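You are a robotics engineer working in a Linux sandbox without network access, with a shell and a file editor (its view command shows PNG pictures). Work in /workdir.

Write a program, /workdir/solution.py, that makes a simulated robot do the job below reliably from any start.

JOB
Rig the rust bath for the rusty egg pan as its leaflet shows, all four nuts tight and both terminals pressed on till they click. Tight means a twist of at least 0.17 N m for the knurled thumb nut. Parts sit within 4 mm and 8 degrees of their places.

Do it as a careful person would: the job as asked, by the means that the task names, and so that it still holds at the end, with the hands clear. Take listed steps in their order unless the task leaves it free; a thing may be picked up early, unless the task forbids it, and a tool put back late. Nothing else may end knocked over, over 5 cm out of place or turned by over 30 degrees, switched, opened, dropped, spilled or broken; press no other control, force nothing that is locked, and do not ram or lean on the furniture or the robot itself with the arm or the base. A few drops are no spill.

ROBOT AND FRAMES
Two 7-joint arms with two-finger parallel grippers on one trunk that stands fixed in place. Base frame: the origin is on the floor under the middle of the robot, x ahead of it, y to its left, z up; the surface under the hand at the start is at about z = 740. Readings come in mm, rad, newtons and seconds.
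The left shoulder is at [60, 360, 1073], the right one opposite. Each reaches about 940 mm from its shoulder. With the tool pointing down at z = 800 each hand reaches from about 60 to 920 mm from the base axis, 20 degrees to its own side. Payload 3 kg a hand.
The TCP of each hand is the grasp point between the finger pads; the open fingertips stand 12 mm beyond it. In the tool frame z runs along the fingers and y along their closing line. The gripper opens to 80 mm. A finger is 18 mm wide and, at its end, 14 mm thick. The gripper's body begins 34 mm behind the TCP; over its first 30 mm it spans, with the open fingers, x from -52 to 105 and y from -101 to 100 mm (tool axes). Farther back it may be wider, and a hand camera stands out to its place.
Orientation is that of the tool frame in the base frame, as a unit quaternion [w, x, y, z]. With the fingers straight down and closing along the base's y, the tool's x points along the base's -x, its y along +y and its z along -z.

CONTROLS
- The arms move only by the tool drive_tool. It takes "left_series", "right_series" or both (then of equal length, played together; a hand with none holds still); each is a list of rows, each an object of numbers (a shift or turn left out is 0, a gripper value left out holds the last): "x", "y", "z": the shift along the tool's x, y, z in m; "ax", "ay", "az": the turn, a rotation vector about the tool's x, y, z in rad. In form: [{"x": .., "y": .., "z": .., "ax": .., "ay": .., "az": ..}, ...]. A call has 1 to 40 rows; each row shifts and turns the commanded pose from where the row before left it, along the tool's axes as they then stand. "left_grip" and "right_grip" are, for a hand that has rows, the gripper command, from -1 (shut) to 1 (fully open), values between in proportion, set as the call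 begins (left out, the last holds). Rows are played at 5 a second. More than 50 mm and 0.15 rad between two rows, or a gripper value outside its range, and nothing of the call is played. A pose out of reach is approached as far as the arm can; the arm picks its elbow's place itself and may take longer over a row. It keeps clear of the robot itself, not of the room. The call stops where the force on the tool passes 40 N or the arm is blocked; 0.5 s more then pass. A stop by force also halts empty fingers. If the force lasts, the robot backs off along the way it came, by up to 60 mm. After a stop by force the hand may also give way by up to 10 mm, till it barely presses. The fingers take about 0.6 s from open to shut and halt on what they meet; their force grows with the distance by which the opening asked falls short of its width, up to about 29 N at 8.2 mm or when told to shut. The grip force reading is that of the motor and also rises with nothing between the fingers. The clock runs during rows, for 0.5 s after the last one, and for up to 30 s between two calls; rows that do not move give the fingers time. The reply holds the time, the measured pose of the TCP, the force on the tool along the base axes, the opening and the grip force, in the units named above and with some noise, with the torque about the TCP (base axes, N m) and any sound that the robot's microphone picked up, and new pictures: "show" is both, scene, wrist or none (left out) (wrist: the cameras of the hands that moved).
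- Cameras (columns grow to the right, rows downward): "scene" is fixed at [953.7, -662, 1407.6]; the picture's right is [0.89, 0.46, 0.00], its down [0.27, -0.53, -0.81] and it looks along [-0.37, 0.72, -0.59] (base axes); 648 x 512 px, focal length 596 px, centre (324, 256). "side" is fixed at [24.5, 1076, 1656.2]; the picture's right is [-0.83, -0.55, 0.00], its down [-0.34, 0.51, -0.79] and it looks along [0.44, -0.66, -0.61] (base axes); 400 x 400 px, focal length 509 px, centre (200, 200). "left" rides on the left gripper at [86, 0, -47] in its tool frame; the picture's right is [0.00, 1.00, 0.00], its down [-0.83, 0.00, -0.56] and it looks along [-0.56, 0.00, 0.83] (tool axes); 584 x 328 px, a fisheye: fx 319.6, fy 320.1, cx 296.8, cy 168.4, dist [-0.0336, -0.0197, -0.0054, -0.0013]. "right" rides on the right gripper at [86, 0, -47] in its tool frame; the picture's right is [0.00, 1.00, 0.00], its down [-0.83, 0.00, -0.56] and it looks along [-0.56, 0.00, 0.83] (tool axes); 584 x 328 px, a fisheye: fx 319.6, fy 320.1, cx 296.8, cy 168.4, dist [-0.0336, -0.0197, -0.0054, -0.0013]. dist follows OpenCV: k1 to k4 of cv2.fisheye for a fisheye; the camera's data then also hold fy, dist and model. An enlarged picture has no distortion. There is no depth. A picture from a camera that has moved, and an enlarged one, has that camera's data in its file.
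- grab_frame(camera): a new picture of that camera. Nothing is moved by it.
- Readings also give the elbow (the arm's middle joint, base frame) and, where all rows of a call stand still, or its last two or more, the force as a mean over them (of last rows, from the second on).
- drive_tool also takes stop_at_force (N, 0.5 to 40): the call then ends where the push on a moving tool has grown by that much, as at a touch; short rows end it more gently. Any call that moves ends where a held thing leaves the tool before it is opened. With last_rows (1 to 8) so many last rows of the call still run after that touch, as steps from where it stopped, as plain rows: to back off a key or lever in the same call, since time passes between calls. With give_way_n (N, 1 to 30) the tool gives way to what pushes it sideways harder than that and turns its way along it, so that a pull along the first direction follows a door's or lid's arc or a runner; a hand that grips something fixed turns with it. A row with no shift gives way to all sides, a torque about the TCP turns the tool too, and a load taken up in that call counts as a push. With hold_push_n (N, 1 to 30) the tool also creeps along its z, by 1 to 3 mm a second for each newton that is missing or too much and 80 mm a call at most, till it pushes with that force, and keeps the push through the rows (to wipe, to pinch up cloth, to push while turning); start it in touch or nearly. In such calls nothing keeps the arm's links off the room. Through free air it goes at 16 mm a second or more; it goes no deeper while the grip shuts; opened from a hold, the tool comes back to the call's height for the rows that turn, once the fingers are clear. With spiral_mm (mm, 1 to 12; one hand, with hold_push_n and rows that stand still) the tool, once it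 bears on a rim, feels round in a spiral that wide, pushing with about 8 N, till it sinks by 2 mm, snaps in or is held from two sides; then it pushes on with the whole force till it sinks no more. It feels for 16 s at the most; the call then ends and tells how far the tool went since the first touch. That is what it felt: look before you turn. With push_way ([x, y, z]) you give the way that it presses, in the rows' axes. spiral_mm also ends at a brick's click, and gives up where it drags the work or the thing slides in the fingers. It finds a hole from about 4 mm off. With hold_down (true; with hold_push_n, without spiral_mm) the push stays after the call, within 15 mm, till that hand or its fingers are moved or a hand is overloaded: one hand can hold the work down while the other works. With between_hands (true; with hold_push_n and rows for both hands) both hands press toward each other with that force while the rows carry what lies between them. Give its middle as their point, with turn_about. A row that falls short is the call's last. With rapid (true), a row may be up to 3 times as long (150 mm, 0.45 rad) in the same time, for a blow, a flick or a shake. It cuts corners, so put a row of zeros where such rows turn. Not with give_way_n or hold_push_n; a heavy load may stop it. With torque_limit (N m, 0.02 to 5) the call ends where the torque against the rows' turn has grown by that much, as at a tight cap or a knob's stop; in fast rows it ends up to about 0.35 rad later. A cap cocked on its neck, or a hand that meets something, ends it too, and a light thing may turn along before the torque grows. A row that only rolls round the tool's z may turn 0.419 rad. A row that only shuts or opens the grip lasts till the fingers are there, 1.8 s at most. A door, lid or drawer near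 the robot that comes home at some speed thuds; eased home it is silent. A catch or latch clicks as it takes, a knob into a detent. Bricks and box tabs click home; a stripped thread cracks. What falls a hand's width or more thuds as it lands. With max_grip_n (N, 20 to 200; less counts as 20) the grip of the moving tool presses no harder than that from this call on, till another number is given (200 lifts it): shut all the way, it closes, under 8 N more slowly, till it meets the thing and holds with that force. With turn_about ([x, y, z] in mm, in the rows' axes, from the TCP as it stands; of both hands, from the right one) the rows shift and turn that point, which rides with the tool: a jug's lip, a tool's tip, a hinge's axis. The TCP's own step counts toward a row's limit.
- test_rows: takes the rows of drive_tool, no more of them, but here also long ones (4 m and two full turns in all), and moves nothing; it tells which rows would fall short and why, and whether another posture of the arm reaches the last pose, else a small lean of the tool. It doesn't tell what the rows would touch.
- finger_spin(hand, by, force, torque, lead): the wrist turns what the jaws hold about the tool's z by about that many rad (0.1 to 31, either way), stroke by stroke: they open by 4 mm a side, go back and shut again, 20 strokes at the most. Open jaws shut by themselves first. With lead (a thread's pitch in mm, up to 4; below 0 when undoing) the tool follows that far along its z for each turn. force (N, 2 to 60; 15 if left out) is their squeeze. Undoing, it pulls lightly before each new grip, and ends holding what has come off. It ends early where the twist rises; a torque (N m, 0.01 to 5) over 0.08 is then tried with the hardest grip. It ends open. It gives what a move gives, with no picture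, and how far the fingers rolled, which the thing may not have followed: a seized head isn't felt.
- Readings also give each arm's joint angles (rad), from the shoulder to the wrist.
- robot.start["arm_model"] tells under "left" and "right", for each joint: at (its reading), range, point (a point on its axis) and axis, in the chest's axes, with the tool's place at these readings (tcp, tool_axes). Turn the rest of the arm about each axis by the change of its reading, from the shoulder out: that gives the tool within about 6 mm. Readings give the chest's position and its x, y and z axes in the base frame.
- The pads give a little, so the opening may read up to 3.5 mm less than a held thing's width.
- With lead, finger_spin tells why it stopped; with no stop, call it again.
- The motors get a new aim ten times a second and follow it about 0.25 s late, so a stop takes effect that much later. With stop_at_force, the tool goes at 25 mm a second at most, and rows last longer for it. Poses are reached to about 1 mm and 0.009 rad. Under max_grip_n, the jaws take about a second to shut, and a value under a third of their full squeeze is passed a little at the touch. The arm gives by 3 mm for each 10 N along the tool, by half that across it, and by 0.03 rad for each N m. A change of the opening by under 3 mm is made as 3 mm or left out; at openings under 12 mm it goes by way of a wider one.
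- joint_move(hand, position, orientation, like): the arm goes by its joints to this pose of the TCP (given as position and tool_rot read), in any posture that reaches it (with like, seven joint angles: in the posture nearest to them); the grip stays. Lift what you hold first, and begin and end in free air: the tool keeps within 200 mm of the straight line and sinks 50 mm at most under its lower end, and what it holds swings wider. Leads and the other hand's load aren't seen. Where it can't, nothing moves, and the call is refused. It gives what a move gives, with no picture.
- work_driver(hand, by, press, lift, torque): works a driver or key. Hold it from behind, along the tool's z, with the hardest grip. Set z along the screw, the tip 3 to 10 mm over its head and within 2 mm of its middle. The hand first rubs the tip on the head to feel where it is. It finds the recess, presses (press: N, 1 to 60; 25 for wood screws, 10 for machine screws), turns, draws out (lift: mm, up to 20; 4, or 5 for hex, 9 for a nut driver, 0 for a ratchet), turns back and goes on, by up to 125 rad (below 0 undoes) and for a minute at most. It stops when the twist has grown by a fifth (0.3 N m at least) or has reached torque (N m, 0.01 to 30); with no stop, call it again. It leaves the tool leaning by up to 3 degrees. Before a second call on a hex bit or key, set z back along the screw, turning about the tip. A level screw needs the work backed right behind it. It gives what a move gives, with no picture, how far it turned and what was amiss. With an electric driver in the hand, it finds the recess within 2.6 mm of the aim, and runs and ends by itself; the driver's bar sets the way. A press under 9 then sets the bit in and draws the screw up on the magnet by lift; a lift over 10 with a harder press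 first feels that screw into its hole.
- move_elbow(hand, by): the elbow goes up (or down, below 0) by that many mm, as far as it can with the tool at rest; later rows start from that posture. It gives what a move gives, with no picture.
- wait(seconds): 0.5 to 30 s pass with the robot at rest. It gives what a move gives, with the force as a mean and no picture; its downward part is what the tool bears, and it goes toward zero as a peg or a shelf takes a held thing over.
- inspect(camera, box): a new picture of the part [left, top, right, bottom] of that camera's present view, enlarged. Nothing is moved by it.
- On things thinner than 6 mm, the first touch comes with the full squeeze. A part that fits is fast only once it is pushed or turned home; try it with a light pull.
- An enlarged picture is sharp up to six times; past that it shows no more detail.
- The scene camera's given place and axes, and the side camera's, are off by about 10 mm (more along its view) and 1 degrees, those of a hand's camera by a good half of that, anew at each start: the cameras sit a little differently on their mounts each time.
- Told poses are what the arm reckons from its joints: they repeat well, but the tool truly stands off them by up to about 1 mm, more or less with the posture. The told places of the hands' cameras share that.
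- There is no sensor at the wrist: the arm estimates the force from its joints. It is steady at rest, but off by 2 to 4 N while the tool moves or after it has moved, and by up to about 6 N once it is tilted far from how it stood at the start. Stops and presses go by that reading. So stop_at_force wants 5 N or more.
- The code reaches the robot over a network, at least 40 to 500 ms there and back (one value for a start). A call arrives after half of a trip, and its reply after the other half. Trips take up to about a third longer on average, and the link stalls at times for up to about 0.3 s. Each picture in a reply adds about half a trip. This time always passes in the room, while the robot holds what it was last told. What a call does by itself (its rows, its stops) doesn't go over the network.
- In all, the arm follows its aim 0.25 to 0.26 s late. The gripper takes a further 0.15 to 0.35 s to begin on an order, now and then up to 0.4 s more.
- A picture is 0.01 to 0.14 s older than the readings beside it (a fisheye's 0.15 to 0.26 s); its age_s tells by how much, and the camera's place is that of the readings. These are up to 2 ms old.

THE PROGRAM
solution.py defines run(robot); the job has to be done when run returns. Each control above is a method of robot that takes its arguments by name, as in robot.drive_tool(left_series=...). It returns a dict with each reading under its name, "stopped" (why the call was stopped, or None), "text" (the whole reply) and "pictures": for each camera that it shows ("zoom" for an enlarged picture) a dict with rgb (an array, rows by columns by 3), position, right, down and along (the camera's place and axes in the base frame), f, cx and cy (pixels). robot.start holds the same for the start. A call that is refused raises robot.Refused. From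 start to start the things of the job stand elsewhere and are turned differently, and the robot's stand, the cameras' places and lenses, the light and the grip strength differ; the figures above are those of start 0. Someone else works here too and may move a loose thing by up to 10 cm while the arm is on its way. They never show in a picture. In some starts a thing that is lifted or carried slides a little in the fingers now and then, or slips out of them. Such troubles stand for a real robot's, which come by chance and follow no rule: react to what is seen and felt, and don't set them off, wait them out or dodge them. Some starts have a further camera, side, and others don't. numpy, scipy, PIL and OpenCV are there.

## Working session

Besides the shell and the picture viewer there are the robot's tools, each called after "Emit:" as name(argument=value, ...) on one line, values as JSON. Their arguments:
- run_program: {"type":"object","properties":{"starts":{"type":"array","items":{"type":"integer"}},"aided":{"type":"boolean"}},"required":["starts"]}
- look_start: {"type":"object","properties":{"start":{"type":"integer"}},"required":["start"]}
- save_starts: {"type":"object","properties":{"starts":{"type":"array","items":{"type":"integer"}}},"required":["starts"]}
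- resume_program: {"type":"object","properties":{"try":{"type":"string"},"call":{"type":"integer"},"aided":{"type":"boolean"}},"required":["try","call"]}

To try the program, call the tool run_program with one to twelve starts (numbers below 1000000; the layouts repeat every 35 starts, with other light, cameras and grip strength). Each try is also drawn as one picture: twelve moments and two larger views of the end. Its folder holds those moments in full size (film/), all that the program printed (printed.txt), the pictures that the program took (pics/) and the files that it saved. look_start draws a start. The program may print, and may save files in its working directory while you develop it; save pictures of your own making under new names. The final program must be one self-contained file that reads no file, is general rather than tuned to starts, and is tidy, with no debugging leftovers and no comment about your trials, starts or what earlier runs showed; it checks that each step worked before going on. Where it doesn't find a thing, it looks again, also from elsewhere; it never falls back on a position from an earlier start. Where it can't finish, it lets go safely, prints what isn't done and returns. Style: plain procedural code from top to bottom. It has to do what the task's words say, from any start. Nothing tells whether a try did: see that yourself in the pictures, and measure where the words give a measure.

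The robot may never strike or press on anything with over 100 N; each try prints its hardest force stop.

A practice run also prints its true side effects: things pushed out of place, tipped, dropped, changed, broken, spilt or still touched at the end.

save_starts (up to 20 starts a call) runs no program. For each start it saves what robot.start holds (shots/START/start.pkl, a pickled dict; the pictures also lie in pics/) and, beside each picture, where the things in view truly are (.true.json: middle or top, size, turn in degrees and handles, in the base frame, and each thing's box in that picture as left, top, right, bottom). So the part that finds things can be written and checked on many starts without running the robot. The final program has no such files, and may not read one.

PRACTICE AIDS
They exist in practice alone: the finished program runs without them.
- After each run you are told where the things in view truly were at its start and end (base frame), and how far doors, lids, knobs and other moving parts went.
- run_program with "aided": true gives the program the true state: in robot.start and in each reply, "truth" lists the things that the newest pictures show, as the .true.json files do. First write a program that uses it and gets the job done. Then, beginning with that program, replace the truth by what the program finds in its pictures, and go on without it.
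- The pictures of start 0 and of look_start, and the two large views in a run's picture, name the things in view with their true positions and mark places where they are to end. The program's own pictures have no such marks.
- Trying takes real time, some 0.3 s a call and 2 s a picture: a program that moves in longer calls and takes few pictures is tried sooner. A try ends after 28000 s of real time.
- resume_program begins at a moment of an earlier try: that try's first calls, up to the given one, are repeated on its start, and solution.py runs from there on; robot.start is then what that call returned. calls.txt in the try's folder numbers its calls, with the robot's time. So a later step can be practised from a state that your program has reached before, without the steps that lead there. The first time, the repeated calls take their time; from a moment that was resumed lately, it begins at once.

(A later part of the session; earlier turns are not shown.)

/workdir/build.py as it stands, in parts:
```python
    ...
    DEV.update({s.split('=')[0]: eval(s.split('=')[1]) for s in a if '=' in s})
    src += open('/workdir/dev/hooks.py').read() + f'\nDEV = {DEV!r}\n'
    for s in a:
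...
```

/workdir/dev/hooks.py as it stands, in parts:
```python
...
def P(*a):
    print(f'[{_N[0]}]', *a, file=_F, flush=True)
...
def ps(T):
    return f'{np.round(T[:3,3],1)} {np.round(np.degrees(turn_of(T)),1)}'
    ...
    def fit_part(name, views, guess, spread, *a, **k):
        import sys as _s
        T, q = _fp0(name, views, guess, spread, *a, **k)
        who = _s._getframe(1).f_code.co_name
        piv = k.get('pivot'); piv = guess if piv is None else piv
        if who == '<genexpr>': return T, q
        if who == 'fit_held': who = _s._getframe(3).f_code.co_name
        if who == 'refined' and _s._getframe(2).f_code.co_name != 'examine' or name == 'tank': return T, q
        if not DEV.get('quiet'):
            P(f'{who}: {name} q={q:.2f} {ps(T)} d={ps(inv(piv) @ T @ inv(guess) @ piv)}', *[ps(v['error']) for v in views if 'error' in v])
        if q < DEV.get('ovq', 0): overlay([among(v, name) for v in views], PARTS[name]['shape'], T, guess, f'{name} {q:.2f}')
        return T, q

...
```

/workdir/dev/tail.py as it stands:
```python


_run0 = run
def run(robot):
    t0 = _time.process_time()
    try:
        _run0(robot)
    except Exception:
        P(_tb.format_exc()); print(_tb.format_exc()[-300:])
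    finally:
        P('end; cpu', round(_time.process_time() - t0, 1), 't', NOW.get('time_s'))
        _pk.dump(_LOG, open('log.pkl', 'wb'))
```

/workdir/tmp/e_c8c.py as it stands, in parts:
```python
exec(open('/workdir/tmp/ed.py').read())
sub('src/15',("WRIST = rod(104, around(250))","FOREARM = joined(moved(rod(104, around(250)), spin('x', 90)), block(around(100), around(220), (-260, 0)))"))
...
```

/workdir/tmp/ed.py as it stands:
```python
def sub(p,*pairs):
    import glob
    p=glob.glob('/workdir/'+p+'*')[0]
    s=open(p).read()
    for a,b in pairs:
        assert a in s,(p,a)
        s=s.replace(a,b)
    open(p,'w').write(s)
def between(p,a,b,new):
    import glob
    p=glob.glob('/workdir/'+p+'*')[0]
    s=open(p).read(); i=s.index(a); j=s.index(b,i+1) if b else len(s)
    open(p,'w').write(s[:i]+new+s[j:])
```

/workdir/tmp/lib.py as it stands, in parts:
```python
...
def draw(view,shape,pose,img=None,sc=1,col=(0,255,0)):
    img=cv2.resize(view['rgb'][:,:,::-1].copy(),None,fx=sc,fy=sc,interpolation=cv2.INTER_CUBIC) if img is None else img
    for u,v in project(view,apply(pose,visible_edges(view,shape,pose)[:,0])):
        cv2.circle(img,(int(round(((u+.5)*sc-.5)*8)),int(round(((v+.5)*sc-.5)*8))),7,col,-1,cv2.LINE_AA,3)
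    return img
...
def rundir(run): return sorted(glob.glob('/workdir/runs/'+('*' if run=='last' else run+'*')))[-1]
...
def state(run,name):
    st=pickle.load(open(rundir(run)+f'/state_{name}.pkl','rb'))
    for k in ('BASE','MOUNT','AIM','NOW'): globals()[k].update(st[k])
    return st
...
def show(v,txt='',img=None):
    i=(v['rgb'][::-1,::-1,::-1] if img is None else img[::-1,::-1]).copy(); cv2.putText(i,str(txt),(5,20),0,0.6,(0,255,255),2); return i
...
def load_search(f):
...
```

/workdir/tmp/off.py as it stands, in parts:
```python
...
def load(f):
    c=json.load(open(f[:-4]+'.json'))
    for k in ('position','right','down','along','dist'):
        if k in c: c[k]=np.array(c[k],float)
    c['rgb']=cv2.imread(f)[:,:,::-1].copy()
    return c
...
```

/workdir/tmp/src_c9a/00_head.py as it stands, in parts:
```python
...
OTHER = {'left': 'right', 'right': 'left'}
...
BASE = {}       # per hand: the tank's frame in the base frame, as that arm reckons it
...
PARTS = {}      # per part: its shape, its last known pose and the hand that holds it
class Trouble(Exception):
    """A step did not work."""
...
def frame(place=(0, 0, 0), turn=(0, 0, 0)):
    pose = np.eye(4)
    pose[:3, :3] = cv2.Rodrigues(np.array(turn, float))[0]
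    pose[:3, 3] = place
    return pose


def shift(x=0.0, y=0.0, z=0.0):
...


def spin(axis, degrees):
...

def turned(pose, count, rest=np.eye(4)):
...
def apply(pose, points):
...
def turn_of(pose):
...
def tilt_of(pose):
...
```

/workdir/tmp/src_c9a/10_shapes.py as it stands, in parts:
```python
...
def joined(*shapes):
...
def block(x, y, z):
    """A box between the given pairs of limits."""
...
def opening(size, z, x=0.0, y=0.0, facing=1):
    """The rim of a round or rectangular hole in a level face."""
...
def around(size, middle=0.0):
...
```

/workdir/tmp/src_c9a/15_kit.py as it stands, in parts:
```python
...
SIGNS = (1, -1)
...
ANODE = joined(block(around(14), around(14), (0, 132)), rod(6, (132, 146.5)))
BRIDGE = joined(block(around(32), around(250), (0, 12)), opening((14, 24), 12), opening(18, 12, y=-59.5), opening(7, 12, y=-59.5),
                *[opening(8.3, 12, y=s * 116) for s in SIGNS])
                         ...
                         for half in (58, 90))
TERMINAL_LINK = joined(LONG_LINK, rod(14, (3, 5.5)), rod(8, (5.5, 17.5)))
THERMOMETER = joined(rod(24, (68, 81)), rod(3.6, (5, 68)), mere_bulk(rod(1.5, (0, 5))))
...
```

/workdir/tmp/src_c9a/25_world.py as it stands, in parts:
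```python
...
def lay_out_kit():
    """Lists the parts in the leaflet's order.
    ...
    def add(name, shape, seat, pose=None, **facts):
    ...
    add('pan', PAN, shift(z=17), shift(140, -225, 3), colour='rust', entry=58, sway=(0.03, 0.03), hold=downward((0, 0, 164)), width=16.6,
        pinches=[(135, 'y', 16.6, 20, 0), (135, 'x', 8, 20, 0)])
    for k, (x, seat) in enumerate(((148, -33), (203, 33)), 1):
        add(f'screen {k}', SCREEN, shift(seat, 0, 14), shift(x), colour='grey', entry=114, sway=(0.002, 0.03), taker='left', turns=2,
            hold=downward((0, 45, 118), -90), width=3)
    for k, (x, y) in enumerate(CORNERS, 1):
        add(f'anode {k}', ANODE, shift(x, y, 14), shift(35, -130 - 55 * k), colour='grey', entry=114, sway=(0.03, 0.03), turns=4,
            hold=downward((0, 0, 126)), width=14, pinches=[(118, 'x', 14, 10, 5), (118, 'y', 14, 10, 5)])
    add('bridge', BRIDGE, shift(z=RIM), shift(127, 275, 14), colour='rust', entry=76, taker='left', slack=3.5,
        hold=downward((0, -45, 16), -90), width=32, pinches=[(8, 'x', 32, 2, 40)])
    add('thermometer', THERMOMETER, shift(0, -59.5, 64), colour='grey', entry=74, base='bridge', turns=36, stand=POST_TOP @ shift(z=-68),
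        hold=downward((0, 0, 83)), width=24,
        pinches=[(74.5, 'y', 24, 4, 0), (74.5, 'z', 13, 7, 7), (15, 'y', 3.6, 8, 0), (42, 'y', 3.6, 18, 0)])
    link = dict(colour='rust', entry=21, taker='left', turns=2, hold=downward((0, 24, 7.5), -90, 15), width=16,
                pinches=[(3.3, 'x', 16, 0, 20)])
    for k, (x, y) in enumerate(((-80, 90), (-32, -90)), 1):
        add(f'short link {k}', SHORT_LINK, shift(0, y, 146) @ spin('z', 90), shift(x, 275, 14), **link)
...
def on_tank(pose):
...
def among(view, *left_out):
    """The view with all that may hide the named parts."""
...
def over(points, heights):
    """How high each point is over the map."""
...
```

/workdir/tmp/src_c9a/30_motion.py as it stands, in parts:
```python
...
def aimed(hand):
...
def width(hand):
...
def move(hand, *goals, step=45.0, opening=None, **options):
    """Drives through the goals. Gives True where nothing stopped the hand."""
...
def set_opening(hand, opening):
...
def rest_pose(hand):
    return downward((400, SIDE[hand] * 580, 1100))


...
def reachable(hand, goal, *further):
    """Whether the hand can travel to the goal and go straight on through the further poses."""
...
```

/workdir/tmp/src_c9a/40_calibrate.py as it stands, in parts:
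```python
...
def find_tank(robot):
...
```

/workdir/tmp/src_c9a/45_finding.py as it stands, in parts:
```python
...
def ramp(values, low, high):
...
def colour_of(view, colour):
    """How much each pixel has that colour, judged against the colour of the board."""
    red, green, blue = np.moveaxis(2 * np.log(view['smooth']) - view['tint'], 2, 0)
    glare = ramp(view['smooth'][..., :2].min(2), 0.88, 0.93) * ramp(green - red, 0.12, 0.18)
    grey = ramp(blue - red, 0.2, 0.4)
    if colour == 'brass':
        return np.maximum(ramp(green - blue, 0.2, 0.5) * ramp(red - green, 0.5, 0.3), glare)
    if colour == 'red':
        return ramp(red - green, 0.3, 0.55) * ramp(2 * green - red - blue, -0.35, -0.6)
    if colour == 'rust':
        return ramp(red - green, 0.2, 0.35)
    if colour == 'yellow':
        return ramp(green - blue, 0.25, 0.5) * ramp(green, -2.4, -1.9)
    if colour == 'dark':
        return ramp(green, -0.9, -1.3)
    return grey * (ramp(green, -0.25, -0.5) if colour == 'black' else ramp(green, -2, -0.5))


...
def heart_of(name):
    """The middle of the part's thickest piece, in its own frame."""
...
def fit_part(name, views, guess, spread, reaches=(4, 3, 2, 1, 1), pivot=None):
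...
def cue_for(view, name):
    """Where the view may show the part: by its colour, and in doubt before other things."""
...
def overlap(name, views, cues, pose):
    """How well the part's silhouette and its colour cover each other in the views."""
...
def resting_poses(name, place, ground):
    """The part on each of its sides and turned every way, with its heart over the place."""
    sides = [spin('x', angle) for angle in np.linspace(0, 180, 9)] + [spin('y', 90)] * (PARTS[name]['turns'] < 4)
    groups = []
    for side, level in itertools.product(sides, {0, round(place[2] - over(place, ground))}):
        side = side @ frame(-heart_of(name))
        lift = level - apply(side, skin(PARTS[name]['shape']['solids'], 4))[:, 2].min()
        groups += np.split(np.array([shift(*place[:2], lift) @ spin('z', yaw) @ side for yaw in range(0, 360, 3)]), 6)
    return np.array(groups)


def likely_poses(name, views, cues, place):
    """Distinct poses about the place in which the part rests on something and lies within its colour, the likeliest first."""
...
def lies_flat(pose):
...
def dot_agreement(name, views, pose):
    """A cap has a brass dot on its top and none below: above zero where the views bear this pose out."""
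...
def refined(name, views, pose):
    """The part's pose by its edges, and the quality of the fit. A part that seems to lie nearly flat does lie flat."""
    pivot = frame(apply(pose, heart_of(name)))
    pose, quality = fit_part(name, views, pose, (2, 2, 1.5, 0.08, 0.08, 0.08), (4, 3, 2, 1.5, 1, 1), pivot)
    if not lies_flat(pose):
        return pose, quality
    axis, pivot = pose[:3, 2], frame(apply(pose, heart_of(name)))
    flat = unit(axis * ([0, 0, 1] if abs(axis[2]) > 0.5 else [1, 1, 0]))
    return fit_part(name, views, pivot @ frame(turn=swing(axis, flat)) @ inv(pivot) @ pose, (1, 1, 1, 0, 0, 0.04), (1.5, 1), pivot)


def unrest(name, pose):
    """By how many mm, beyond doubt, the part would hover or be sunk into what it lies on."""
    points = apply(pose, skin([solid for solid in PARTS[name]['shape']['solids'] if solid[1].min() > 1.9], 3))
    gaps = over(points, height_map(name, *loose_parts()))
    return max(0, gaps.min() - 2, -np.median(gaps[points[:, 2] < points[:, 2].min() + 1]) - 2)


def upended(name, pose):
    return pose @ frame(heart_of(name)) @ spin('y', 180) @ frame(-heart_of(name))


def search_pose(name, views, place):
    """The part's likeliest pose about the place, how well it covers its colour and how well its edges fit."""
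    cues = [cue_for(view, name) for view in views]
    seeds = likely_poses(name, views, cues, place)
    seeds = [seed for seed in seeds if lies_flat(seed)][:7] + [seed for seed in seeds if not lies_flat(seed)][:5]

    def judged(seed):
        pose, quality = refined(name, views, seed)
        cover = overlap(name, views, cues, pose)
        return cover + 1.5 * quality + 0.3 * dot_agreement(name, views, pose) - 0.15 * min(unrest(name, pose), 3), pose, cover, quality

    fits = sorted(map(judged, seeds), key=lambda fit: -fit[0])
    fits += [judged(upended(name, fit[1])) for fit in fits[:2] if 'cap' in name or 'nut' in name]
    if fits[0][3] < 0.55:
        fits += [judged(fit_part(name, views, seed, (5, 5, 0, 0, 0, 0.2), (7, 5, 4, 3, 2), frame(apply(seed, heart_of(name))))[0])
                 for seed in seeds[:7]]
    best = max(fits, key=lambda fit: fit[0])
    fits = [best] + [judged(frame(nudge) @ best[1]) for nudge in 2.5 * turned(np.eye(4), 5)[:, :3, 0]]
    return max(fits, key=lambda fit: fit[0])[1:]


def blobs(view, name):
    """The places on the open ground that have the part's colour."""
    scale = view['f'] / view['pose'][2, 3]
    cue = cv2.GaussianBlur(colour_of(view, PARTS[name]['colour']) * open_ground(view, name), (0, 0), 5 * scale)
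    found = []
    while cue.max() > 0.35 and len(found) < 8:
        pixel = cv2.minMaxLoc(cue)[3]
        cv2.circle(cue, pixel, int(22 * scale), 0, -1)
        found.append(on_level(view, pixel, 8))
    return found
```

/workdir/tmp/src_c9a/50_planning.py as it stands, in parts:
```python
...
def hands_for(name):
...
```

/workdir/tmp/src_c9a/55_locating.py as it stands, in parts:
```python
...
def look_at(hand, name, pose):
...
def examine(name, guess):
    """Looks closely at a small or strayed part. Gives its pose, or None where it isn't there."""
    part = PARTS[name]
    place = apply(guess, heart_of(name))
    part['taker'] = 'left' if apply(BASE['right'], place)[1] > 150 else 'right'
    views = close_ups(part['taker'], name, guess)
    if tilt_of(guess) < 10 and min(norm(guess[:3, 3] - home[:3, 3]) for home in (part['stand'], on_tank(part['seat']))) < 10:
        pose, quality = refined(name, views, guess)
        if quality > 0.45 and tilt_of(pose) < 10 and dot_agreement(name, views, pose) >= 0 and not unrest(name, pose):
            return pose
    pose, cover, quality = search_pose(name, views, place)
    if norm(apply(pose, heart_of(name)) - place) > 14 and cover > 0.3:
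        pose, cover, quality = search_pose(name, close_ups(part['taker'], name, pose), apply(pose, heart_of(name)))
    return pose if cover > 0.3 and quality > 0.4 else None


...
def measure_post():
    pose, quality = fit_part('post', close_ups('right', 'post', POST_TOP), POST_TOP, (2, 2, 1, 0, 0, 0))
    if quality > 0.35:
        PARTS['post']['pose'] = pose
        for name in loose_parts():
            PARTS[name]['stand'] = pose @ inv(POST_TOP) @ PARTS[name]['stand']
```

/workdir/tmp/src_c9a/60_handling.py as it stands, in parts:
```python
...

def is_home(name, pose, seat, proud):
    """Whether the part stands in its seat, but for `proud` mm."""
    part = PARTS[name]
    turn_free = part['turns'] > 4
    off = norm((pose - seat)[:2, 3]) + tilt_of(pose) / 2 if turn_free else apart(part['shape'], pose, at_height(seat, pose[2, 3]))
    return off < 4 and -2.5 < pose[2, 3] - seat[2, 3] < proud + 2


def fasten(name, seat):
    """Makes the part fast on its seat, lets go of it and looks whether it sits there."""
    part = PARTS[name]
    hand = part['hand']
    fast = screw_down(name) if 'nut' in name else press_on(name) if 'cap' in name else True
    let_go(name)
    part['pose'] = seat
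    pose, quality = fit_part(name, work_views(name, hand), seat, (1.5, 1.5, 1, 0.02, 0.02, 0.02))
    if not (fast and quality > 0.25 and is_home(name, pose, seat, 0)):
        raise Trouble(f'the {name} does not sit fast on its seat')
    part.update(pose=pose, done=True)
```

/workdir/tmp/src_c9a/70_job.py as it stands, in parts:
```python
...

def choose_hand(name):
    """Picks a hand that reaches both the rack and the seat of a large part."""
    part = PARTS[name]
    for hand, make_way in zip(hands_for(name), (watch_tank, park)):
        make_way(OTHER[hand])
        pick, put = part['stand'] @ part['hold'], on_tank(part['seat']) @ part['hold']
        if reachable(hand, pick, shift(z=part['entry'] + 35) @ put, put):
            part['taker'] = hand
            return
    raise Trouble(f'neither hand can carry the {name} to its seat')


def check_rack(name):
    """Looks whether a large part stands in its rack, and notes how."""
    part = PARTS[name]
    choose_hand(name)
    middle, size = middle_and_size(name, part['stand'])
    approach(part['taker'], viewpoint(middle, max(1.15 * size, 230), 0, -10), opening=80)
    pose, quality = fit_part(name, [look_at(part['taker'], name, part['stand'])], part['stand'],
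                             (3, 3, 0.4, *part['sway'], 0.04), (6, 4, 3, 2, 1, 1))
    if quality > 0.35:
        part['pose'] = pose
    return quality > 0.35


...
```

```bash
cd /workdir && python3 - <<'E'
exec(open('/workdir/tmp/ed.py').read())
sub('src/45',("""    if colour == 'yellow':""","""    if colour == 'brown':
        return ramp(red - green, 0.08, 0.16) * ramp(blue - green, -0.18, -0.11)
    if colour == 'yellow':"""),
("A part that seems to lie nearly flat does lie flat.","A small part that seems to lie nearly flat does so."),
("""    if not lies_flat(pose):
        return pose, quality
""","""    if not (lies_flat(pose) and PARTS[name]['small']):
        return pose, quality
"""),
("if solid[1].min() > 1.9], 3))","if solid[1].min() > 1.9 or not PARTS[name]['small']], 3))"))
between('src/45',"def search_pose","def blobs",'''def search_pose(name, views, place):
    """The part's likeliest pose about the place, how well it covers its colour and how well its edges fit."""
    cues = [cue_for(view, name) for view in views]
    seeds = likely_poses(name, views, cues, place)
    flat, tilted = ([seed for seed in seeds if lies_flat(seed) == kind] for kind in (True, False))

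    def judged(seed):
        pose, quality = refined(name, views, seed)
        cover = overlap(name, views, cues, pose)
        return cover + 1.5 * quality + 0.3 * dot_agreement(name, views, pose) - 0.15 * min(unrest(name, pose), 3), pose, cover, quality

    def drawn_in(seed, sway):
        return fit_part(name, views, seed, (5, 5, 10 * sway, sway, sway, 0.2), (9, 7, 5, 4, 3, 2), frame(apply(seed, heart_of(name))))[0]

    def ranked(fits):
        return sorted(fits, key=lambda fit: -fit[0])

    fits = ranked(map(judged, flat[:7] + tilted[:5]))
    if fits[0][3] < 0.7 and fits[0][2] > 0.25:
        fits = ranked(fits + [judged(drawn_in(seed, 0)) for seed in flat[:7]] + [judged(drawn_in(seed, 0.25)) for seed in flat[:3] + tilted[:16]])
    best = ranked(fits + [judged(upended(name, fit[1])) for fit in fits[:2] if 'cap' in name or 'nut' in name])[0]
    return ranked([best] + [judged(frame(nudge) @ best[1]) for nudge in 2.5 * turned(np.eye(4), 5)[:, :3, 0]])[0][1:]


''')
sub('src/25',("colour='rust', entry=76","colour='brown', entry=76"))
between('src/60',"def is_home","def fasten",'''def is_home(name, pose, seat, proud):
    """Whether the part stands in its seat, but for `proud` mm."""
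    askew = tilt_of(pose) if PARTS[name]['turns'] > 4 else math.degrees(norm(turn_of(inv(seat) @ pose)))
    off = apply(pose, heart_of(name)) - apply(seat, heart_of(name))
    return norm(off[:2]) + askew / 2 < 4.5 and -2.5 < off[2] < proud + 2


''')
between('src/70',"def choose_hand","def check_rack",'''def choose_hand(name):
    """Picks a hand that reaches both the rack and the seat of a large part, if need be from another of its like sides."""
    part = PARTS[name]
    for hand, make_way in zip(hands_for(name), (watch_tank, park)):
        make_way(OTHER[hand])
        for stand, seat in itertools.product(turned(part['stand'], part['turns']), turned(part['seat'], part['turns'])):
            put = on_tank(seat) @ part['hold']
            if reachable(hand, stand @ part['hold'], shift(z=part['entry'] + 35) @ put, put):
                part.update(taker=hand, stand=stand, seat=seat)
                return
    raise Trouble(f'neither hand can carry the {name} to its seat')


''')
E
cat > tmp/t9g.py <<'E'
exec(open('/workdir/tmp/t_c8.py').read().split("if __name__")[0])
ims=[]
for a in sys.argv[1:]:
    run,n,*nm=a.split(':'); n=int(n)
    state(run,'anode4'); d,vs=load_search(rundir(run)+f'/search_{n:04d}.pkl'); name=d['name']; place=d['place']
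    if nm: name=nm[0]; place=apply(PARTS[name]['pose'],heart_of(name))+eval(nm[1]); PARTS['bridge']['pose']=shift(138,257,14)
    t=time.time(); T,c,q=search_pose(name,vs,place); print(a,name,np.round(apply(T,heart_of(name)),1),np.round(T[:3,2],2),np.round(T[:3,1],2),f'cover {c:.2f} q {q:.2f} {time.time()-t:.0f}s',flush=True)
    for v in vs: ims.append(show(v,f'{n} {q:.2f}',draw(among(v,name),PARTS[name]['shape'],T)))
out(ims,4,0.55)
E
timeout 560 python3 tmp/t9g.py 027_start61:201 027_start61:246 027_start61:252 027_start59:434 026_start55:627 "027_start61:201:terminal link:(12,-18,0)" "027_start61:201:long link:(-15,22,0)" "027_start61:201:short link 2:(10,25,0)"
```

```text
027_start61:201 bridge [135.3 268.6  15.1] [-0.02  0.02 -1.  ] [0.01 1.   0.02] cover 0.50 q 0.44 6s
027_start61:246 bridge [137.3 165.8  20.2] [ 0.  0. -1.] [0. 1. 0.] cover 0.46 q 0.45 7s
027_start61:252 bridge [138.  363.1  20.2] [-0.02  0.   -1.  ] [-0. -1. -0.] cover 0.29 q 0.52 7s
027_start59:434 nut 2 [-128.1  -68.7    0.7] [-0.78  0.14  0.61] [0.63 0.08 0.78] cover 0.89 q 0.90 8s
026_start55:627 black cap [  -8.5 -438.6   -1.1] [ 0. -0.  1.] [0.99 0.12 0.  ] cover 0.50 q 0.84 8s
027_start61:201:terminal link:(12,-18,0) terminal link [ 64.1 274.7  15.5] [-0.  0. -1.] [-0.  1.  0.] cover 0.78 q 0.65 6s
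027_start61:201:long link:(-15,22,0) long link [ 16.1 293.6  15.8] [-0.01  0.   -1.  ] [0. 1. 0.] cover 0.76 q 0.74 5s
027_start61:201:short link 2:(10,25,0) short link 2 [-34.8 304.9  13.5] [-0.02 -0.05 -1.  ] [-0.06  1.   -0.05] cover 0.67 q 0.49 5s
```

```bash
cd /workdir && python3 - <<'E'
exec(open('/workdir/tmp/ed.py').read())
between('src/15',"BRIDGE =","TERMINAL_LINK",'''BRIDGE = joined(block(around(32), around(250), (0, 12)), opening(18, 12, y=-59.5),
                *[opening(size, z, y=y, facing=facing) for z, facing in ((12, 1), (0, -1))
                  for size, y in (((14, 24), 0), (7, -59.5), (8.3, 116), (8.3, -116))])
SHORT_LINK, LONG_LINK = (joined(block(around(16), around(2 * half + 18), (0, 3)),
                                *[opening(9, z, y=s * half, facing=facing) for z, facing in ((3, 1), (0, -1)) for s in SIGNS])
                         for half in (58, 90))
''')
sub('src/45',("""    groups = []
    for side, level in itertools.product(sides, {0, round(place[2] - over(place, ground))}):
""","""    groups, level_there = [], round(place[2] - over(place, ground))
    for side, level in itertools.product(sides, {0, level_there, level_there if PARTS[name]['small'] else PARTS[name]['stand'][2, 3]}):
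"""),
("""def upended(name, pose):
    return pose @ frame(heart_of(name)) @ spin('y', 180) @ frame(-heart_of(name))
""","""def upended(name, pose, axis='y'):
    return pose @ frame(heart_of(name)) @ spin(axis, 180) @ frame(-heart_of(name))


def slid_along(name, views, cues, pose):
    \"\"\"A long part's pose, shifted lengthwise to where it covers its colour best, each way up and round.\"\"\"
    length = np.eye(3)[np.ptp(PARTS[name]['shape']['edges'][:, 0], axis=0).argmax()]
    pose = max((pose @ frame(way * length) for way in range(-120, 121, 5)), key=lambda pose: overlap(name, views, cues, pose))
    return [pose] + [upended(name, pose, axis) for axis in 'xyz']
"""),
("""        return cover + 1.5 * quality + 0.3 * dot_agreement(name, views, pose) - 0.15 * min(unrest(name, pose), 3), pose, cover, quality
""","""        right_way_up = dot_agreement(name, views, pose) if PARTS[name]['small'] else 0.3 * pose[2, 2]
        return cover + 1.5 * quality + 0.3 * right_way_up - 0.15 * min(unrest(name, pose), 3), pose, cover, quality
"""),
("""    best = ranked(fits + [judged(upended""","""    if not PARTS[name]['small']:
        fits = ranked(fits + [judged(drawn_in(seed, 0.05)) for fit in fits[:3] for seed in slid_along(name, views, cues, fit[1])])
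    best = ranked(fits + [judged(upended"""))
sub('src/55',("dot_agreement(name, views, pose) >= 0 and not unrest(name, pose):","dot_agreement(name, views, pose) >= 0 and not (part['small'] and unrest(name, pose)):"))
E
timeout 560 python3 tmp/t9g.py 027_start61:201 027_start61:246 027_start61:252 027_start61:240 "027_start61:201:terminal link:(12,-18,0)" "027_start61:201:long link:(-15,22,0)" "027_start61:201:short link 2:(10,25,0)" "027_start61:201:short link 1:(20,-35,0)"
```

```text
027_start61:201 bridge [137.6 256.4  19.8] [-0.  0.  1.] [ 0.  1. -0.] cover 0.61 q 0.81 9s
027_start61:246 bridge [137.4 256.5  20.4] [ 0. -0.  1.] [-0. -1. -0.] cover 0.64 q 0.81 11s
027_start61:252 bridge [137.6 255.8  19.9] [ 0.02 -0.    1.  ] [0. 1. 0.] cover 0.63 q 0.81 10s
027_start61:240 bridge [118.7 345.8  92.5] [ 0.06 -0.7   0.71] [-0.18  0.69  0.7 ] cover 0.45 q 0.19 10s
027_start61:201:terminal link:(12,-18,0) terminal link [ 64.1 274.7  15.5] [-0.01 -0.    1.  ] [ 0. -1. -0.] cover 0.78 q 0.64 9s
027_start61:201:long link:(-15,22,0) long link [ 16.1 274.6  15.7] [-0. -0.  1.] [ 0. -1. -0.] cover 0.81 q 0.87 7s
027_start61:201:short link 2:(10,25,0) short link 2 [-31.9 274.8  15.9] [ 0.01 -0.    1.  ] [0. 1. 0.] cover 0.80 q 0.83 7s
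027_start61:201:short link 1:(20,-35,0) short link 1 [-59.7 249.8  31.1] [-0.21 -0.38  0.9 ] [-0.57 -0.7  -0.43] cover 0.45 q 0.33 4s
```

```bash
cd /workdir && cat > tmp/qs.py <<'E'
import re,glob,collections,numpy as np,sys
np.set_printoptions(precision=2)
Q=collections.defaultdict(list)
for f in sorted(glob.glob('/workdir/runs/'+sys.argv[1]+'*/log.txt')):
    for who,nm,q in re.findall(r'\] (\w+): ([a-z ]+?) ?\d? q=([\d.]+)',open(f).read()):
        if who in sys.argv[2:]: Q[who,nm].append(float(q))
for k,v in sorted(Q.items()): print(*k,len(v),np.sort(v)[:5],np.median(v))
E
python3 tmp/qs.py "02[67]" check_rack check_rig grasp
```

```text
check_rack anode 103 [0.49 0.51 0.52 0.52 0.53] 0.65
check_rack bridge 28 [0.08 0.11 0.11 0.12 0.73] 0.825
check_rack long link 20 [0.62 0.62 0.62 0.64 0.67] 0.735
check_rack pan 24 [0.59 0.59 0.61 0.62 0.63] 0.665
check_rack screen 48 [0.73 0.79 0.81 0.82 0.83] 0.89
check_rack short link 42 [0.77 0.81 0.83 0.84 0.85] 0.9
check_rack terminal link 20 [0.63 0.63 0.66 0.67 0.67] 0.695
check_rig black cap 18 [0.66 0.68 0.69 0.69 0.69] 0.7
check_rig long link 18 [0.63 0.64 0.65 0.65 0.65] 0.67
check_rig nut 72 [0.59 0.6  0.61 0.61 0.62] 0.725
check_rig red cap 18 [0.63 0.64 0.65 0.66 0.66] 0.695
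check_rig short link 36 [0.54 0.54 0.54 0.54 0.54] 0.635
check_rig terminal link 18 [0.59 0.61 0.61 0.64 0.64] 0.6799999999999999
check_rig thermometer 18 [0.75 0.77 0.79 0.79 0.8 ] 0.82
grasp anode 103 [0.54 0.55 0.56 0.57 0.59] 0.71
grasp black cap 47 [0.29 0.7  0.76 0.78 0.78] 0.92
grasp bridge 24 [0.81 0.82 0.84 0.84 0.85] 0.915
grasp long link 20 [0.62 0.71 0.72 0.74 0.75] 0.81
grasp nut 129 [0.   0.   0.   0.02 0.22] 0.88
grasp pan 24 [0.68 0.69 0.7  0.7  0.71] 0.715
grasp red cap 27 [0.   0.   0.61 0.67 0.7 ] 0.84
grasp screen 48 [0.59 0.65 0.69 0.7  0.7 ] 0.855
grasp short link 42 [0.68 0.75 0.75 0.77 0.77] 0.83
grasp terminal link 20 [0.56 0.66 0.66 0.68 0.68] 0.715
grasp thermometer 67 [0.1  0.55 0.56 0.58 0.58] 0.8
```

```bash
cd /workdir && python3 - <<'E'
exec(open('/workdir/tmp/ed.py').read())
between('src/70',"    pose, quality = fit_part(name, [look_at(part['taker']","    if quality > 0.35",'''    views = [look_at(part['taker'], name, part['stand'])]
    slides = (0, -10, 10, -20, 20, -30, 30) if np.ptp(part['shape']['edges'][:, 0, 1]) > 120 else (0,)
    pose, quality = max((fit_part(name, views, shift(y=slide) @ part['stand'], (3, 3, 0.4, *part['sway'], 0.04), (6, 4, 3, 2, 1, 1))
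                         for slide in slides), key=lambda fit: fit[1])
''')
sub('dev/hooks',("        if who == '<genexpr>': return T, q\n","        if who in ('<genexpr>', 'drawn_in'): return T, q\n"))
E
cat >> dev/hooks.py <<'E'
_cr0=check_rack
def check_rack(name):
    r=_cr0(name); P('check_rack',name,r,PARTS[name]['taker'],ps(PARTS[name]['pose']) if PARTS[name]['pose'] is not None else None); return r
E
cat > dev/e9.py <<'E'
def run(robot):
    lay_out_kit(); find_tank(robot)
    for name,part in PARTS.items():
        if not part['small'] and not part['done']:
            n=_N[0]
            try:
                choose_hand(name); P(name,part['taker'],ps(part['stand']),ps(part['seat']),_N[0]-n)
            except Trouble as e: P('FAIL',e)
E
./build.py dev e9.py ovq=0 ovs=0
```

```text
(no output)
```

Emit:
run_program(starts=[19,30])

```text
start 19: the program ran to its end; ended at 52 s after 41 calls; force stops 0; side effects: none; picture: runs/028_start19/film.png
truly, at the start (base frame, mm): plastic screen middle [508.0, 55.0, 814.0], turned -90.0 degrees; plastic screen middle [563.0, 55.0, 814.0], turned -90.0 degrees; steel anode middle [395.0, -130.0, 825.0], turned -90.0 degrees; steel anode middle [395.0, -185.0, 825.0], turned -90.0 degrees; steel anode middle [395.0, -240.0, 825.0], turned -90.0 degrees; steel anode middle [395.0, -295.0, 825.0], turned -90.0 degrees; rusty egg pan middle [500.0, -170.0, 840.0], turned -90.0 degrees; wooden bridge middle [487.0, 330.0, 772.0], turned -90.0 degrees; short copper link middle [280.0, 330.0, 767.0], turned -90.0 degrees; short copper link middle [328.0, 330.0, 767.0], turned -90.0 degrees; long copper link middle [376.0, 330.0, 767.0], turned -90.0 degrees; copper terminal link middle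 [424.0, 330.0, 775.0], turned -90.0 degrees; stem thermometer middle [444.0, -128.0, 764.0], turned 1.0 degrees; knurled thumb nut middle [437.0, -267.0, 760.0], turned -115.0 degrees; knurled thumb nut middle [585.0, -98.0, 760.0], turned -92.0 degrees; knurled thumb nut middle [362.0, -312.0, 760.0], turned -85.0 degrees
truly, at the end (base frame, mm): plastic screen middle [508.0, 55.0, 814.0], turned -90.0 degrees; plastic screen middle [563.0, 55.0, 814.0], turned -90.0 degrees; steel anode middle [395.0, -130.0, 825.0], turned -90.0 degrees; steel anode middle [395.0, -185.0, 825.0], turned -90.0 degrees; steel anode middle [395.0, -240.0, 825.0], turned -90.0 degrees; steel anode middle [395.0, -295.0, 825.0], turned -90.0 degrees; rusty egg pan middle [500.0, -170.0, 840.0], turned -90.0 degrees; wooden bridge middle [487.0, 330.0, 772.0], turned -90.0 degrees; short copper link middle [280.0, 330.0, 767.0], turned -90.0 degrees; short copper link middle [328.0, 330.0, 767.0], turned -90.0 degrees; long copper link middle [376.0, 330.0, 767.0], turned -90.0 degrees; copper terminal link middle [424.0, 330.0, 775.0], turned -90.0 degrees; stem thermometer middle [444.0, -128.0, 764.0], turned 1.0 degrees; knurled thumb nut middle [437.0, -267.0, 760.0], turned -115.0 degrees; knurled thumb nut middle [585.0, -98.0, 760.0], turned -92.0 degrees; knurled thumb nut middle [362.0, -312.0, 760.0], turned -85.0 degrees

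start 30: the program ran to its end; ended at 67 s after 70 calls; force stops 0; side effects: none; picture: runs/028_start30/film.png
truly, at the start (base frame, mm): plastic screen middle [708.0, 205.0, 814.0], turned -90.0 degrees; plastic screen middle [763.0, 205.0, 814.0], turned -90.0 degrees; steel anode middle [595.0, 20.0, 825.0], turned -90.0 degrees; steel anode middle [595.0, -35.0, 825.0], turned -90.0 degrees; steel anode middle [595.0, -90.0, 825.0], turned -90.0 degrees; steel anode middle [595.0, -145.0, 825.0], turned -90.0 degrees; rusty egg pan middle [700.0, -20.0, 840.0], turned -90.0 degrees; wooden bridge middle [687.0, 480.0, 772.0], turned -90.0 degrees; short copper link middle [480.0, 480.0, 767.0], turned -90.0 degrees; short copper link middle [528.0, 480.0, 767.0], turned -90.0 degrees; long copper link middle [576.0, 480.0, 767.0], turned -90.0 degrees; copper terminal link middle [624.0, 480.0, 775.0], turned -90.0 degrees; stem thermometer middle [743.0, -85.0, 764.0], turned 35.0 degrees; knurled thumb nut middle [510.0, 50.0, 760.0], turned 74.0 degrees; knurled thumb nut middle [740.0, -17.0, 760.0], turned 86.0 degrees; knurled thumb nut middle [659.0, -81.0, 760.0], turned 159.0 degrees
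truly, at the end (base frame, mm): plastic screen middle [708.0, 205.0, 814.0], turned -90.0 degrees; plastic screen middle [763.0, 205.0, 814.0], turned -90.0 degrees; steel anode middle [595.0, 20.0, 825.0], turned -90.0 degrees; steel anode middle [595.0, -35.0, 825.0], turned -90.0 degrees; steel anode middle [595.0, -90.0, 825.0], turned -90.0 degrees; steel anode middle [595.0, -145.0, 825.0], turned -90.0 degrees; rusty egg pan middle [700.0, -20.0, 840.0], turned -90.0 degrees; wooden bridge middle [687.0, 480.0, 772.0], turned -90.0 degrees; short copper link middle [480.0, 480.0, 767.0], turned -90.0 degrees; short copper link middle [528.0, 480.0, 767.0], turned -90.0 degrees; long copper link middle [576.0, 480.0, 767.0], turned -90.0 degrees; copper terminal link middle [624.0, 480.0, 775.0], turned -90.0 degrees; stem thermometer middle [743.0, -85.0, 764.0], turned 35.0 degrees; knurled thumb nut middle [510.0, 50.0, 760.0], turned 74.0 degrees; knurled thumb nut middle [740.0, -17.0, 760.0], turned 86.0 degrees; knurled thumb nut middle [659.0, -81.0, 760.0], turned 159.0 degrees
```

```bash
cd /workdir; for s in 19 30; do cut -c1-170 runs/028_start$s/log.txt; done; python3 - <<'E'
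import pickle
for s in (19,30):
  for n,c,a,r in pickle.load(open(f'runs/028_start{s}/log.pkl','rb')):
    if c=='test_rows' and 'every row' not in r['text']: print(s,n,r['text'][:210])
E
```

```text
[21] pan right [ 140. -225.    3.] [0. 0. 0.] [ 0.  0. 17.] [0. 0. 0.] 3
[24] screen 1 left [148.   0.   0.] [0. 0. 0.] [-33.   0.  14.] [0. 0. 0.] 3
[25] screen 2 left [203.   0.   0.] [0. 0. 0.] [33.  0. 14.] [0. 0. 0.] 1
[26] anode 1 right [  35. -185.    0.] [0. 0. 0.] [58. 90. 14.] [0. 0. 0.] 1
[27] anode 2 right [  35. -240.    0.] [0. 0. 0.] [-58.  90.  14.] [0. 0. 0.] 1
[28] anode 3 right [  35. -295.    0.] [0. 0. 0.] [ 58. -90.  14.] [0. 0. 0.] 1
[29] anode 4 right [  35. -350.    0.] [0. 0. 0.] [-58. -90.  14.] [0. 0. 0.] 1
[30] bridge left [127. 275.  14.] [0. 0. 0.] [  0.   0. 120.] [0. 0. 0.] 1
[38] short link 1 right [-80. 275.  14.] [  0.   0. 180.] [  0.  90. 146.] [ 0.  0. 90.] 8
[39] short link 2 left [-32. 275.  14.] [0. 0. 0.] [  0. -90. 146.] [ 0.  0. 90.] 1
[40] long link left [ 16. 275.  14.] [0. 0. 0.] [ 58.   0. 149.] [0. 0. 0.] 1
[41] terminal link left [ 64. 275.  14.] [0. 0. 0.] [-58.   0. 149.] [0. 0. 0.] 1
[41] end; cpu 9.3 t 50.5
[11]   > drive_tool right hand out of reach, approached as far as the arm can: row 18 (row 18: the arm is stretched; short by 38.0 mm and 0.017 rad)
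[22] pan right [ 140. -225.    3.] [0. 0. 0.] [ 0.  0. 17.] [0. 0. 0.] 4
[25] screen 1 left [148.   0.   0.] [0. 0. 0.] [-33.   0.  14.] [0. 0. 0.] 3
[26] screen 2 left [203.   0.   0.] [0. 0. 0.] [33.  0. 14.] [0. 0. 0.] 1
[44] anode 1 left [  35. -185.    0.] [0. 0. 0.] [58. 90. 14.] [0. 0. 0.] 18
[61] anode 2 left [  35. -240.    0.] [0. 0. 0.] [-58.  90.  14.] [0. 0. 0.] 17
[62] anode 3 right [  35. -295.    0.] [0. 0. 0.] [ 58. -90.  14.] [0. 0. 0.] 1
[63] anode 4 right [  35. -350.    0.] [0. 0. 0.] [-58. -90.  14.] [0. 0. 0.] 1
[66] bridge left [127. 275.  14.] [0. 0. 0.] [  0.   0. 120.] [0. 0. 0.] 3
[67] short link 1 left [-80. 275.  14.] [0. 0. 0.] [  0.  90. 146.] [ 0.  0. 90.] 1
[68] short link 2 left [-32. 275.  14.] [0. 0. 0.] [  0. -90. 146.] [ 0.  0. 90.] 1
[69] long link left [ 16. 275.  14.] [0. 0. 0.] [ 58.   0. 149.] [0. 0. 0.] 1
[70] terminal link left [ 64. 275.  14.] [0. 0. 0.] [-58.   0. 149.] [0. 0. 0.] 1
[70] end; cpu 12.1 t 66.2
19 31 left hand would fall short: row 1, 2, 3, 4, 5, 6, 7, 8, 9 (row 1: the arm would meet the robot's body; short by 93.0 mm and 0.157 rad; another posture of the arm reaches the last pose)
19 32 left hand would fall short: row 1, 2, 3, 4, 5, 6 (row 1: the arm would meet the robot's body; short by 93.0 mm and 0.157 rad; another posture of the arm reaches the last pose)
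19 33 left hand would fall short: row 3, 4, 5, 6, 7, 8, 9, 10, 11, 12, 13, 14, 15, 16 (row 3: the arm would meet the robot's body; short by 8.0 mm and 0.087 rad; another posture of the arm reaches the last pose)
19 34 left hand would fall short: row 3, 4, 5, 6, 7, 8, 9, 10, 11, 12, 13, 14, 15, 16 (row 3: the arm would meet the robot's body; short by 8.0 mm and 0.087 rad; another posture of the arm reaches the last pose)
19 36 right hand would fall short: row 7, 8, 9, 10, 11, 12, 13 (row 7: the arm would meet the other arm; short by 23.0 mm and 0.105 rad; another posture of the arm reaches the last pose)
19 37 right hand would fall short: row 7, 8, 9, 10, 11, 12, 13, 14 (row 7: the arm would meet the other arm; short by 23.0 mm and 0.105 rad; another posture of the arm reaches the last pose)
30 27 right hand would fall short: row 7, 8, 9 (row 7: the arm is stretched; short by 93.0 mm and 0.0 rad; no clear posture reaches the last pose from here)
30 28 right hand would fall short: row 9, 10, 11, 12 (row 9: the arm is stretched; short by 14.0 mm and 0.07 rad; no clear posture reaches the last pose from here)
30 29 right hand would fall short: row 12, 13, 14, 15 (row 12: the arm is stretched; short by 24.0 mm and 0.227 rad; no clear posture reaches the last pose from here)
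30 30 right hand would fall short: row 9, 10, 11, 12 (row 9: the arm is stretched; short by 13.0 mm and 0.052 rad; no clear posture reaches the last pose from here)
30 31 right hand would fall short: row 7, 8, 9, 10 (row 7: the arm is stretched; short by 14.0 mm and 0.07 rad; no clear posture reaches the last pose from here)
30 32 right hand would fall short: row 5, 6, 7 (row 5: the arm is stretched; short by 93.0 mm and 0.0 rad; no clear posture reaches the last pose from here)
30 33 right hand would fall short: row 7, 8, 9, 10 (row 7: the arm is stretched; short by 14.0 mm and 0.07 rad; no clear posture reaches the last pose from here)
30 34 right hand would fall short: row 10, 11, 12, 13 (row 10: the arm is stretched; short by 25.0 mm and 0.244 rad; no clear posture reaches the last pose from here)
30 35 right hand would fall short: row 14, 15, 16, 17 (row 14: the arm is stretched; short by 24.0 mm and 0.227 rad; no clear posture reaches the last pose from here)
30 36 right hand would fall short: row 11, 12, 13, 14 (row 11: the arm is stretched; short by 13.0 mm and 0.052 rad; no clear posture reaches the last pose from here)
30 37 right hand would fall short: row 9, 10, 11 (row 9: the arm is stretched; short by 93.0 mm and 0.0 rad; no clear posture reaches the last pose from here)
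30 38 right hand would fall short: row 17, 18, 19, 20, 21 (row 17: the arm is stretched; short by 28.0 mm and 0.401 rad; no clear posture reaches the last pose from here)
30 39 right hand would fall short: row 12, 13, 14, 15 (row 12: the arm is stretched; short by 14.0 mm and 0.07 rad; no clear posture reaches the last pose from here)
30 40 right hand would fall short: row 15, 16, 17, 18 (row 15: the arm is stretched; short by 24.0 mm and 0.227 rad; no clear posture reaches the last pose from here)
30 41 right hand would fall short: row 18, 19, 20, 21, 22 (row 18: the arm is stretched; short by 28.0 mm and 0.401 rad; no clear posture reaches the last pose from here)
30 42 right hand would fall short: row 10, 11, 12 (row 10: joint 7 at its end (1 is at the shoulder); short by 109.0 mm and 0.0 rad; no clear posture reaches the last pose from here)
30 45 right hand would fall short: row 4, 5 (row 4: the arm is stretched; short by 5.0 mm and 0.0 rad; another posture of the arm reaches the last pose)
30 46 right hand would fall short: row 7, 8 (row 7: the arm is stretched; short by 6.0 mm and 0.017 rad; another posture of the arm reaches the last pose)
30 47 right hand would fall short: row 11 (row 11: the arm is stretched; short by 6.0 mm and 0.035 rad; another posture of the arm reaches the last pose)
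30 48 right hand would fall short: row 7, 8, 9 (row 7: joint 7 at its end (1 is at the shoulder); short by 29.0 mm and 0.122 rad; another posture of the arm reaches the last pose)
30 49 right hand would fall short: row 10, 11 (row 10: the arm is stretched; short by 6.0 mm and 0.017 rad; another posture of the arm reaches the last pose)
30 50 right hand would fall short: row 7, 8 (row 7: the arm is stretched; short by 6.0 mm and 0.0 rad; another posture of the arm reaches the last pose)
30 51 right hand would fall short: row 10, 11 (row 10: the arm is stretched; short by 6.0 mm and 0.017 rad; another posture of the arm reaches the last pose)
30 52 right hand would fall short: row 14, 15 (row 14: joint 7 at its end (1 is at the shoulder); short by 22.0 mm and 0.175 rad; another posture of the arm reaches the last pose)
30 53 right hand would fall short: row 17 (row 17: the arm is stretched; short by 6.0 mm and 0.035 rad; another posture of the arm reaches the last pose)
30 54 right hand would fall short: row 13, 14 (row 13: the arm is stretched; short by 6.0 mm and 0.017 rad; another posture of the arm reaches the last pose)
30 55 right hand would fall short: row 10, 11 (row 10: the arm is stretched; short by 6.0 mm and 0.0 rad; another posture of the arm reaches the last pose)
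30 56 right hand would fall short: row 20, 21, 22 (row 20: joint 7 at its end (1 is at the shoulder); short by 5.0 mm and 0.07 rad; another posture of the arm reaches the last pose)
30 57 right hand would fall short: row 10, 11 (row 10: the arm is stretched; short by 6.0 mm and 0.017 rad; another posture of the arm reaches the last pose)
30 58 right hand would fall short: row 14 (row 14: the arm is stretched; short by 5.0 mm and 0.035 rad; another posture of the arm reaches the last pose)
30 59 right hand would fall short: row 18 (row 18: the arm is stretched; short by 5.0 mm and 0.052 rad; another posture of the arm reaches the last pose)
30 60 right hand would fall short: row 7, 8, 9 (row 7: joint 7 at its end (1 is at the shoulder); short by 59.0 mm and 0.0 rad; another posture of the arm reaches the last pose)
```

```bash
cd /workdir && python3 - <<'E'
exec(open('/workdir/tmp/ed.py').read())
sub('src/70',("""    for hand, make_way in zip(hands_for(name), (watch_tank, park)):
""","""    for sides, (hand, make_way) in itertools.product((1, part['turns']), zip(hands_for(name), (watch_tank, park))):
"""),("turned(part['stand'], part['turns']), turned(part['seat'], part['turns'])):","turned(part['stand'], sides), turned(part['seat'], sides)):"))
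sub('src/30',("SIDE[hand] * 580","SIDE[hand] * 630"))
E
cat > dev/drop.py <<'E'
# practice only: lets parts fall to exercise the recoveries
_lift0=lift; _dropped=set(); _rng=[]
_ODDS={'pan':.1,'screen':.05,'anode':.1,'bridge':.4,'thermometer':.25,'short link':.22,'long link':.22,'terminal link':.3,'nut':.22,'black cap':.25,'red cap':.25}
def lift(name):
    _lift0(name)
    if not _rng: _rng.append(np.random.default_rng(int(abs(BASE['left'][0,3]*1e4))))
    r=_rng[0]; part=PARTS[name]; hand=part['hand']
    if name in _dropped or BASE['right'][0,3]<400 or BASE['right'][1,3]>190: return
    _dropped.add(name)
    if r.random()<_ODDS[name.rstrip(' 1234')]:
        up=r.uniform(5,70); move(hand,shift(r.normal()*3,r.normal()*3,up)@aimed(hand)@frame(turn=r.normal(size=3)*.05),step=30)
        set_opening(hand,width(hand)+4); part['hand']=None; move(hand,shift(z=30)@aimed(hand)); set_opening(hand,0)
        P('DROPPED',name,round(45+up)); raise Trouble(f'the {name} was dropped for practice')
E
./build.py dev drop.py ovq=0.3 ovs=0
```

```text
(no output)
```

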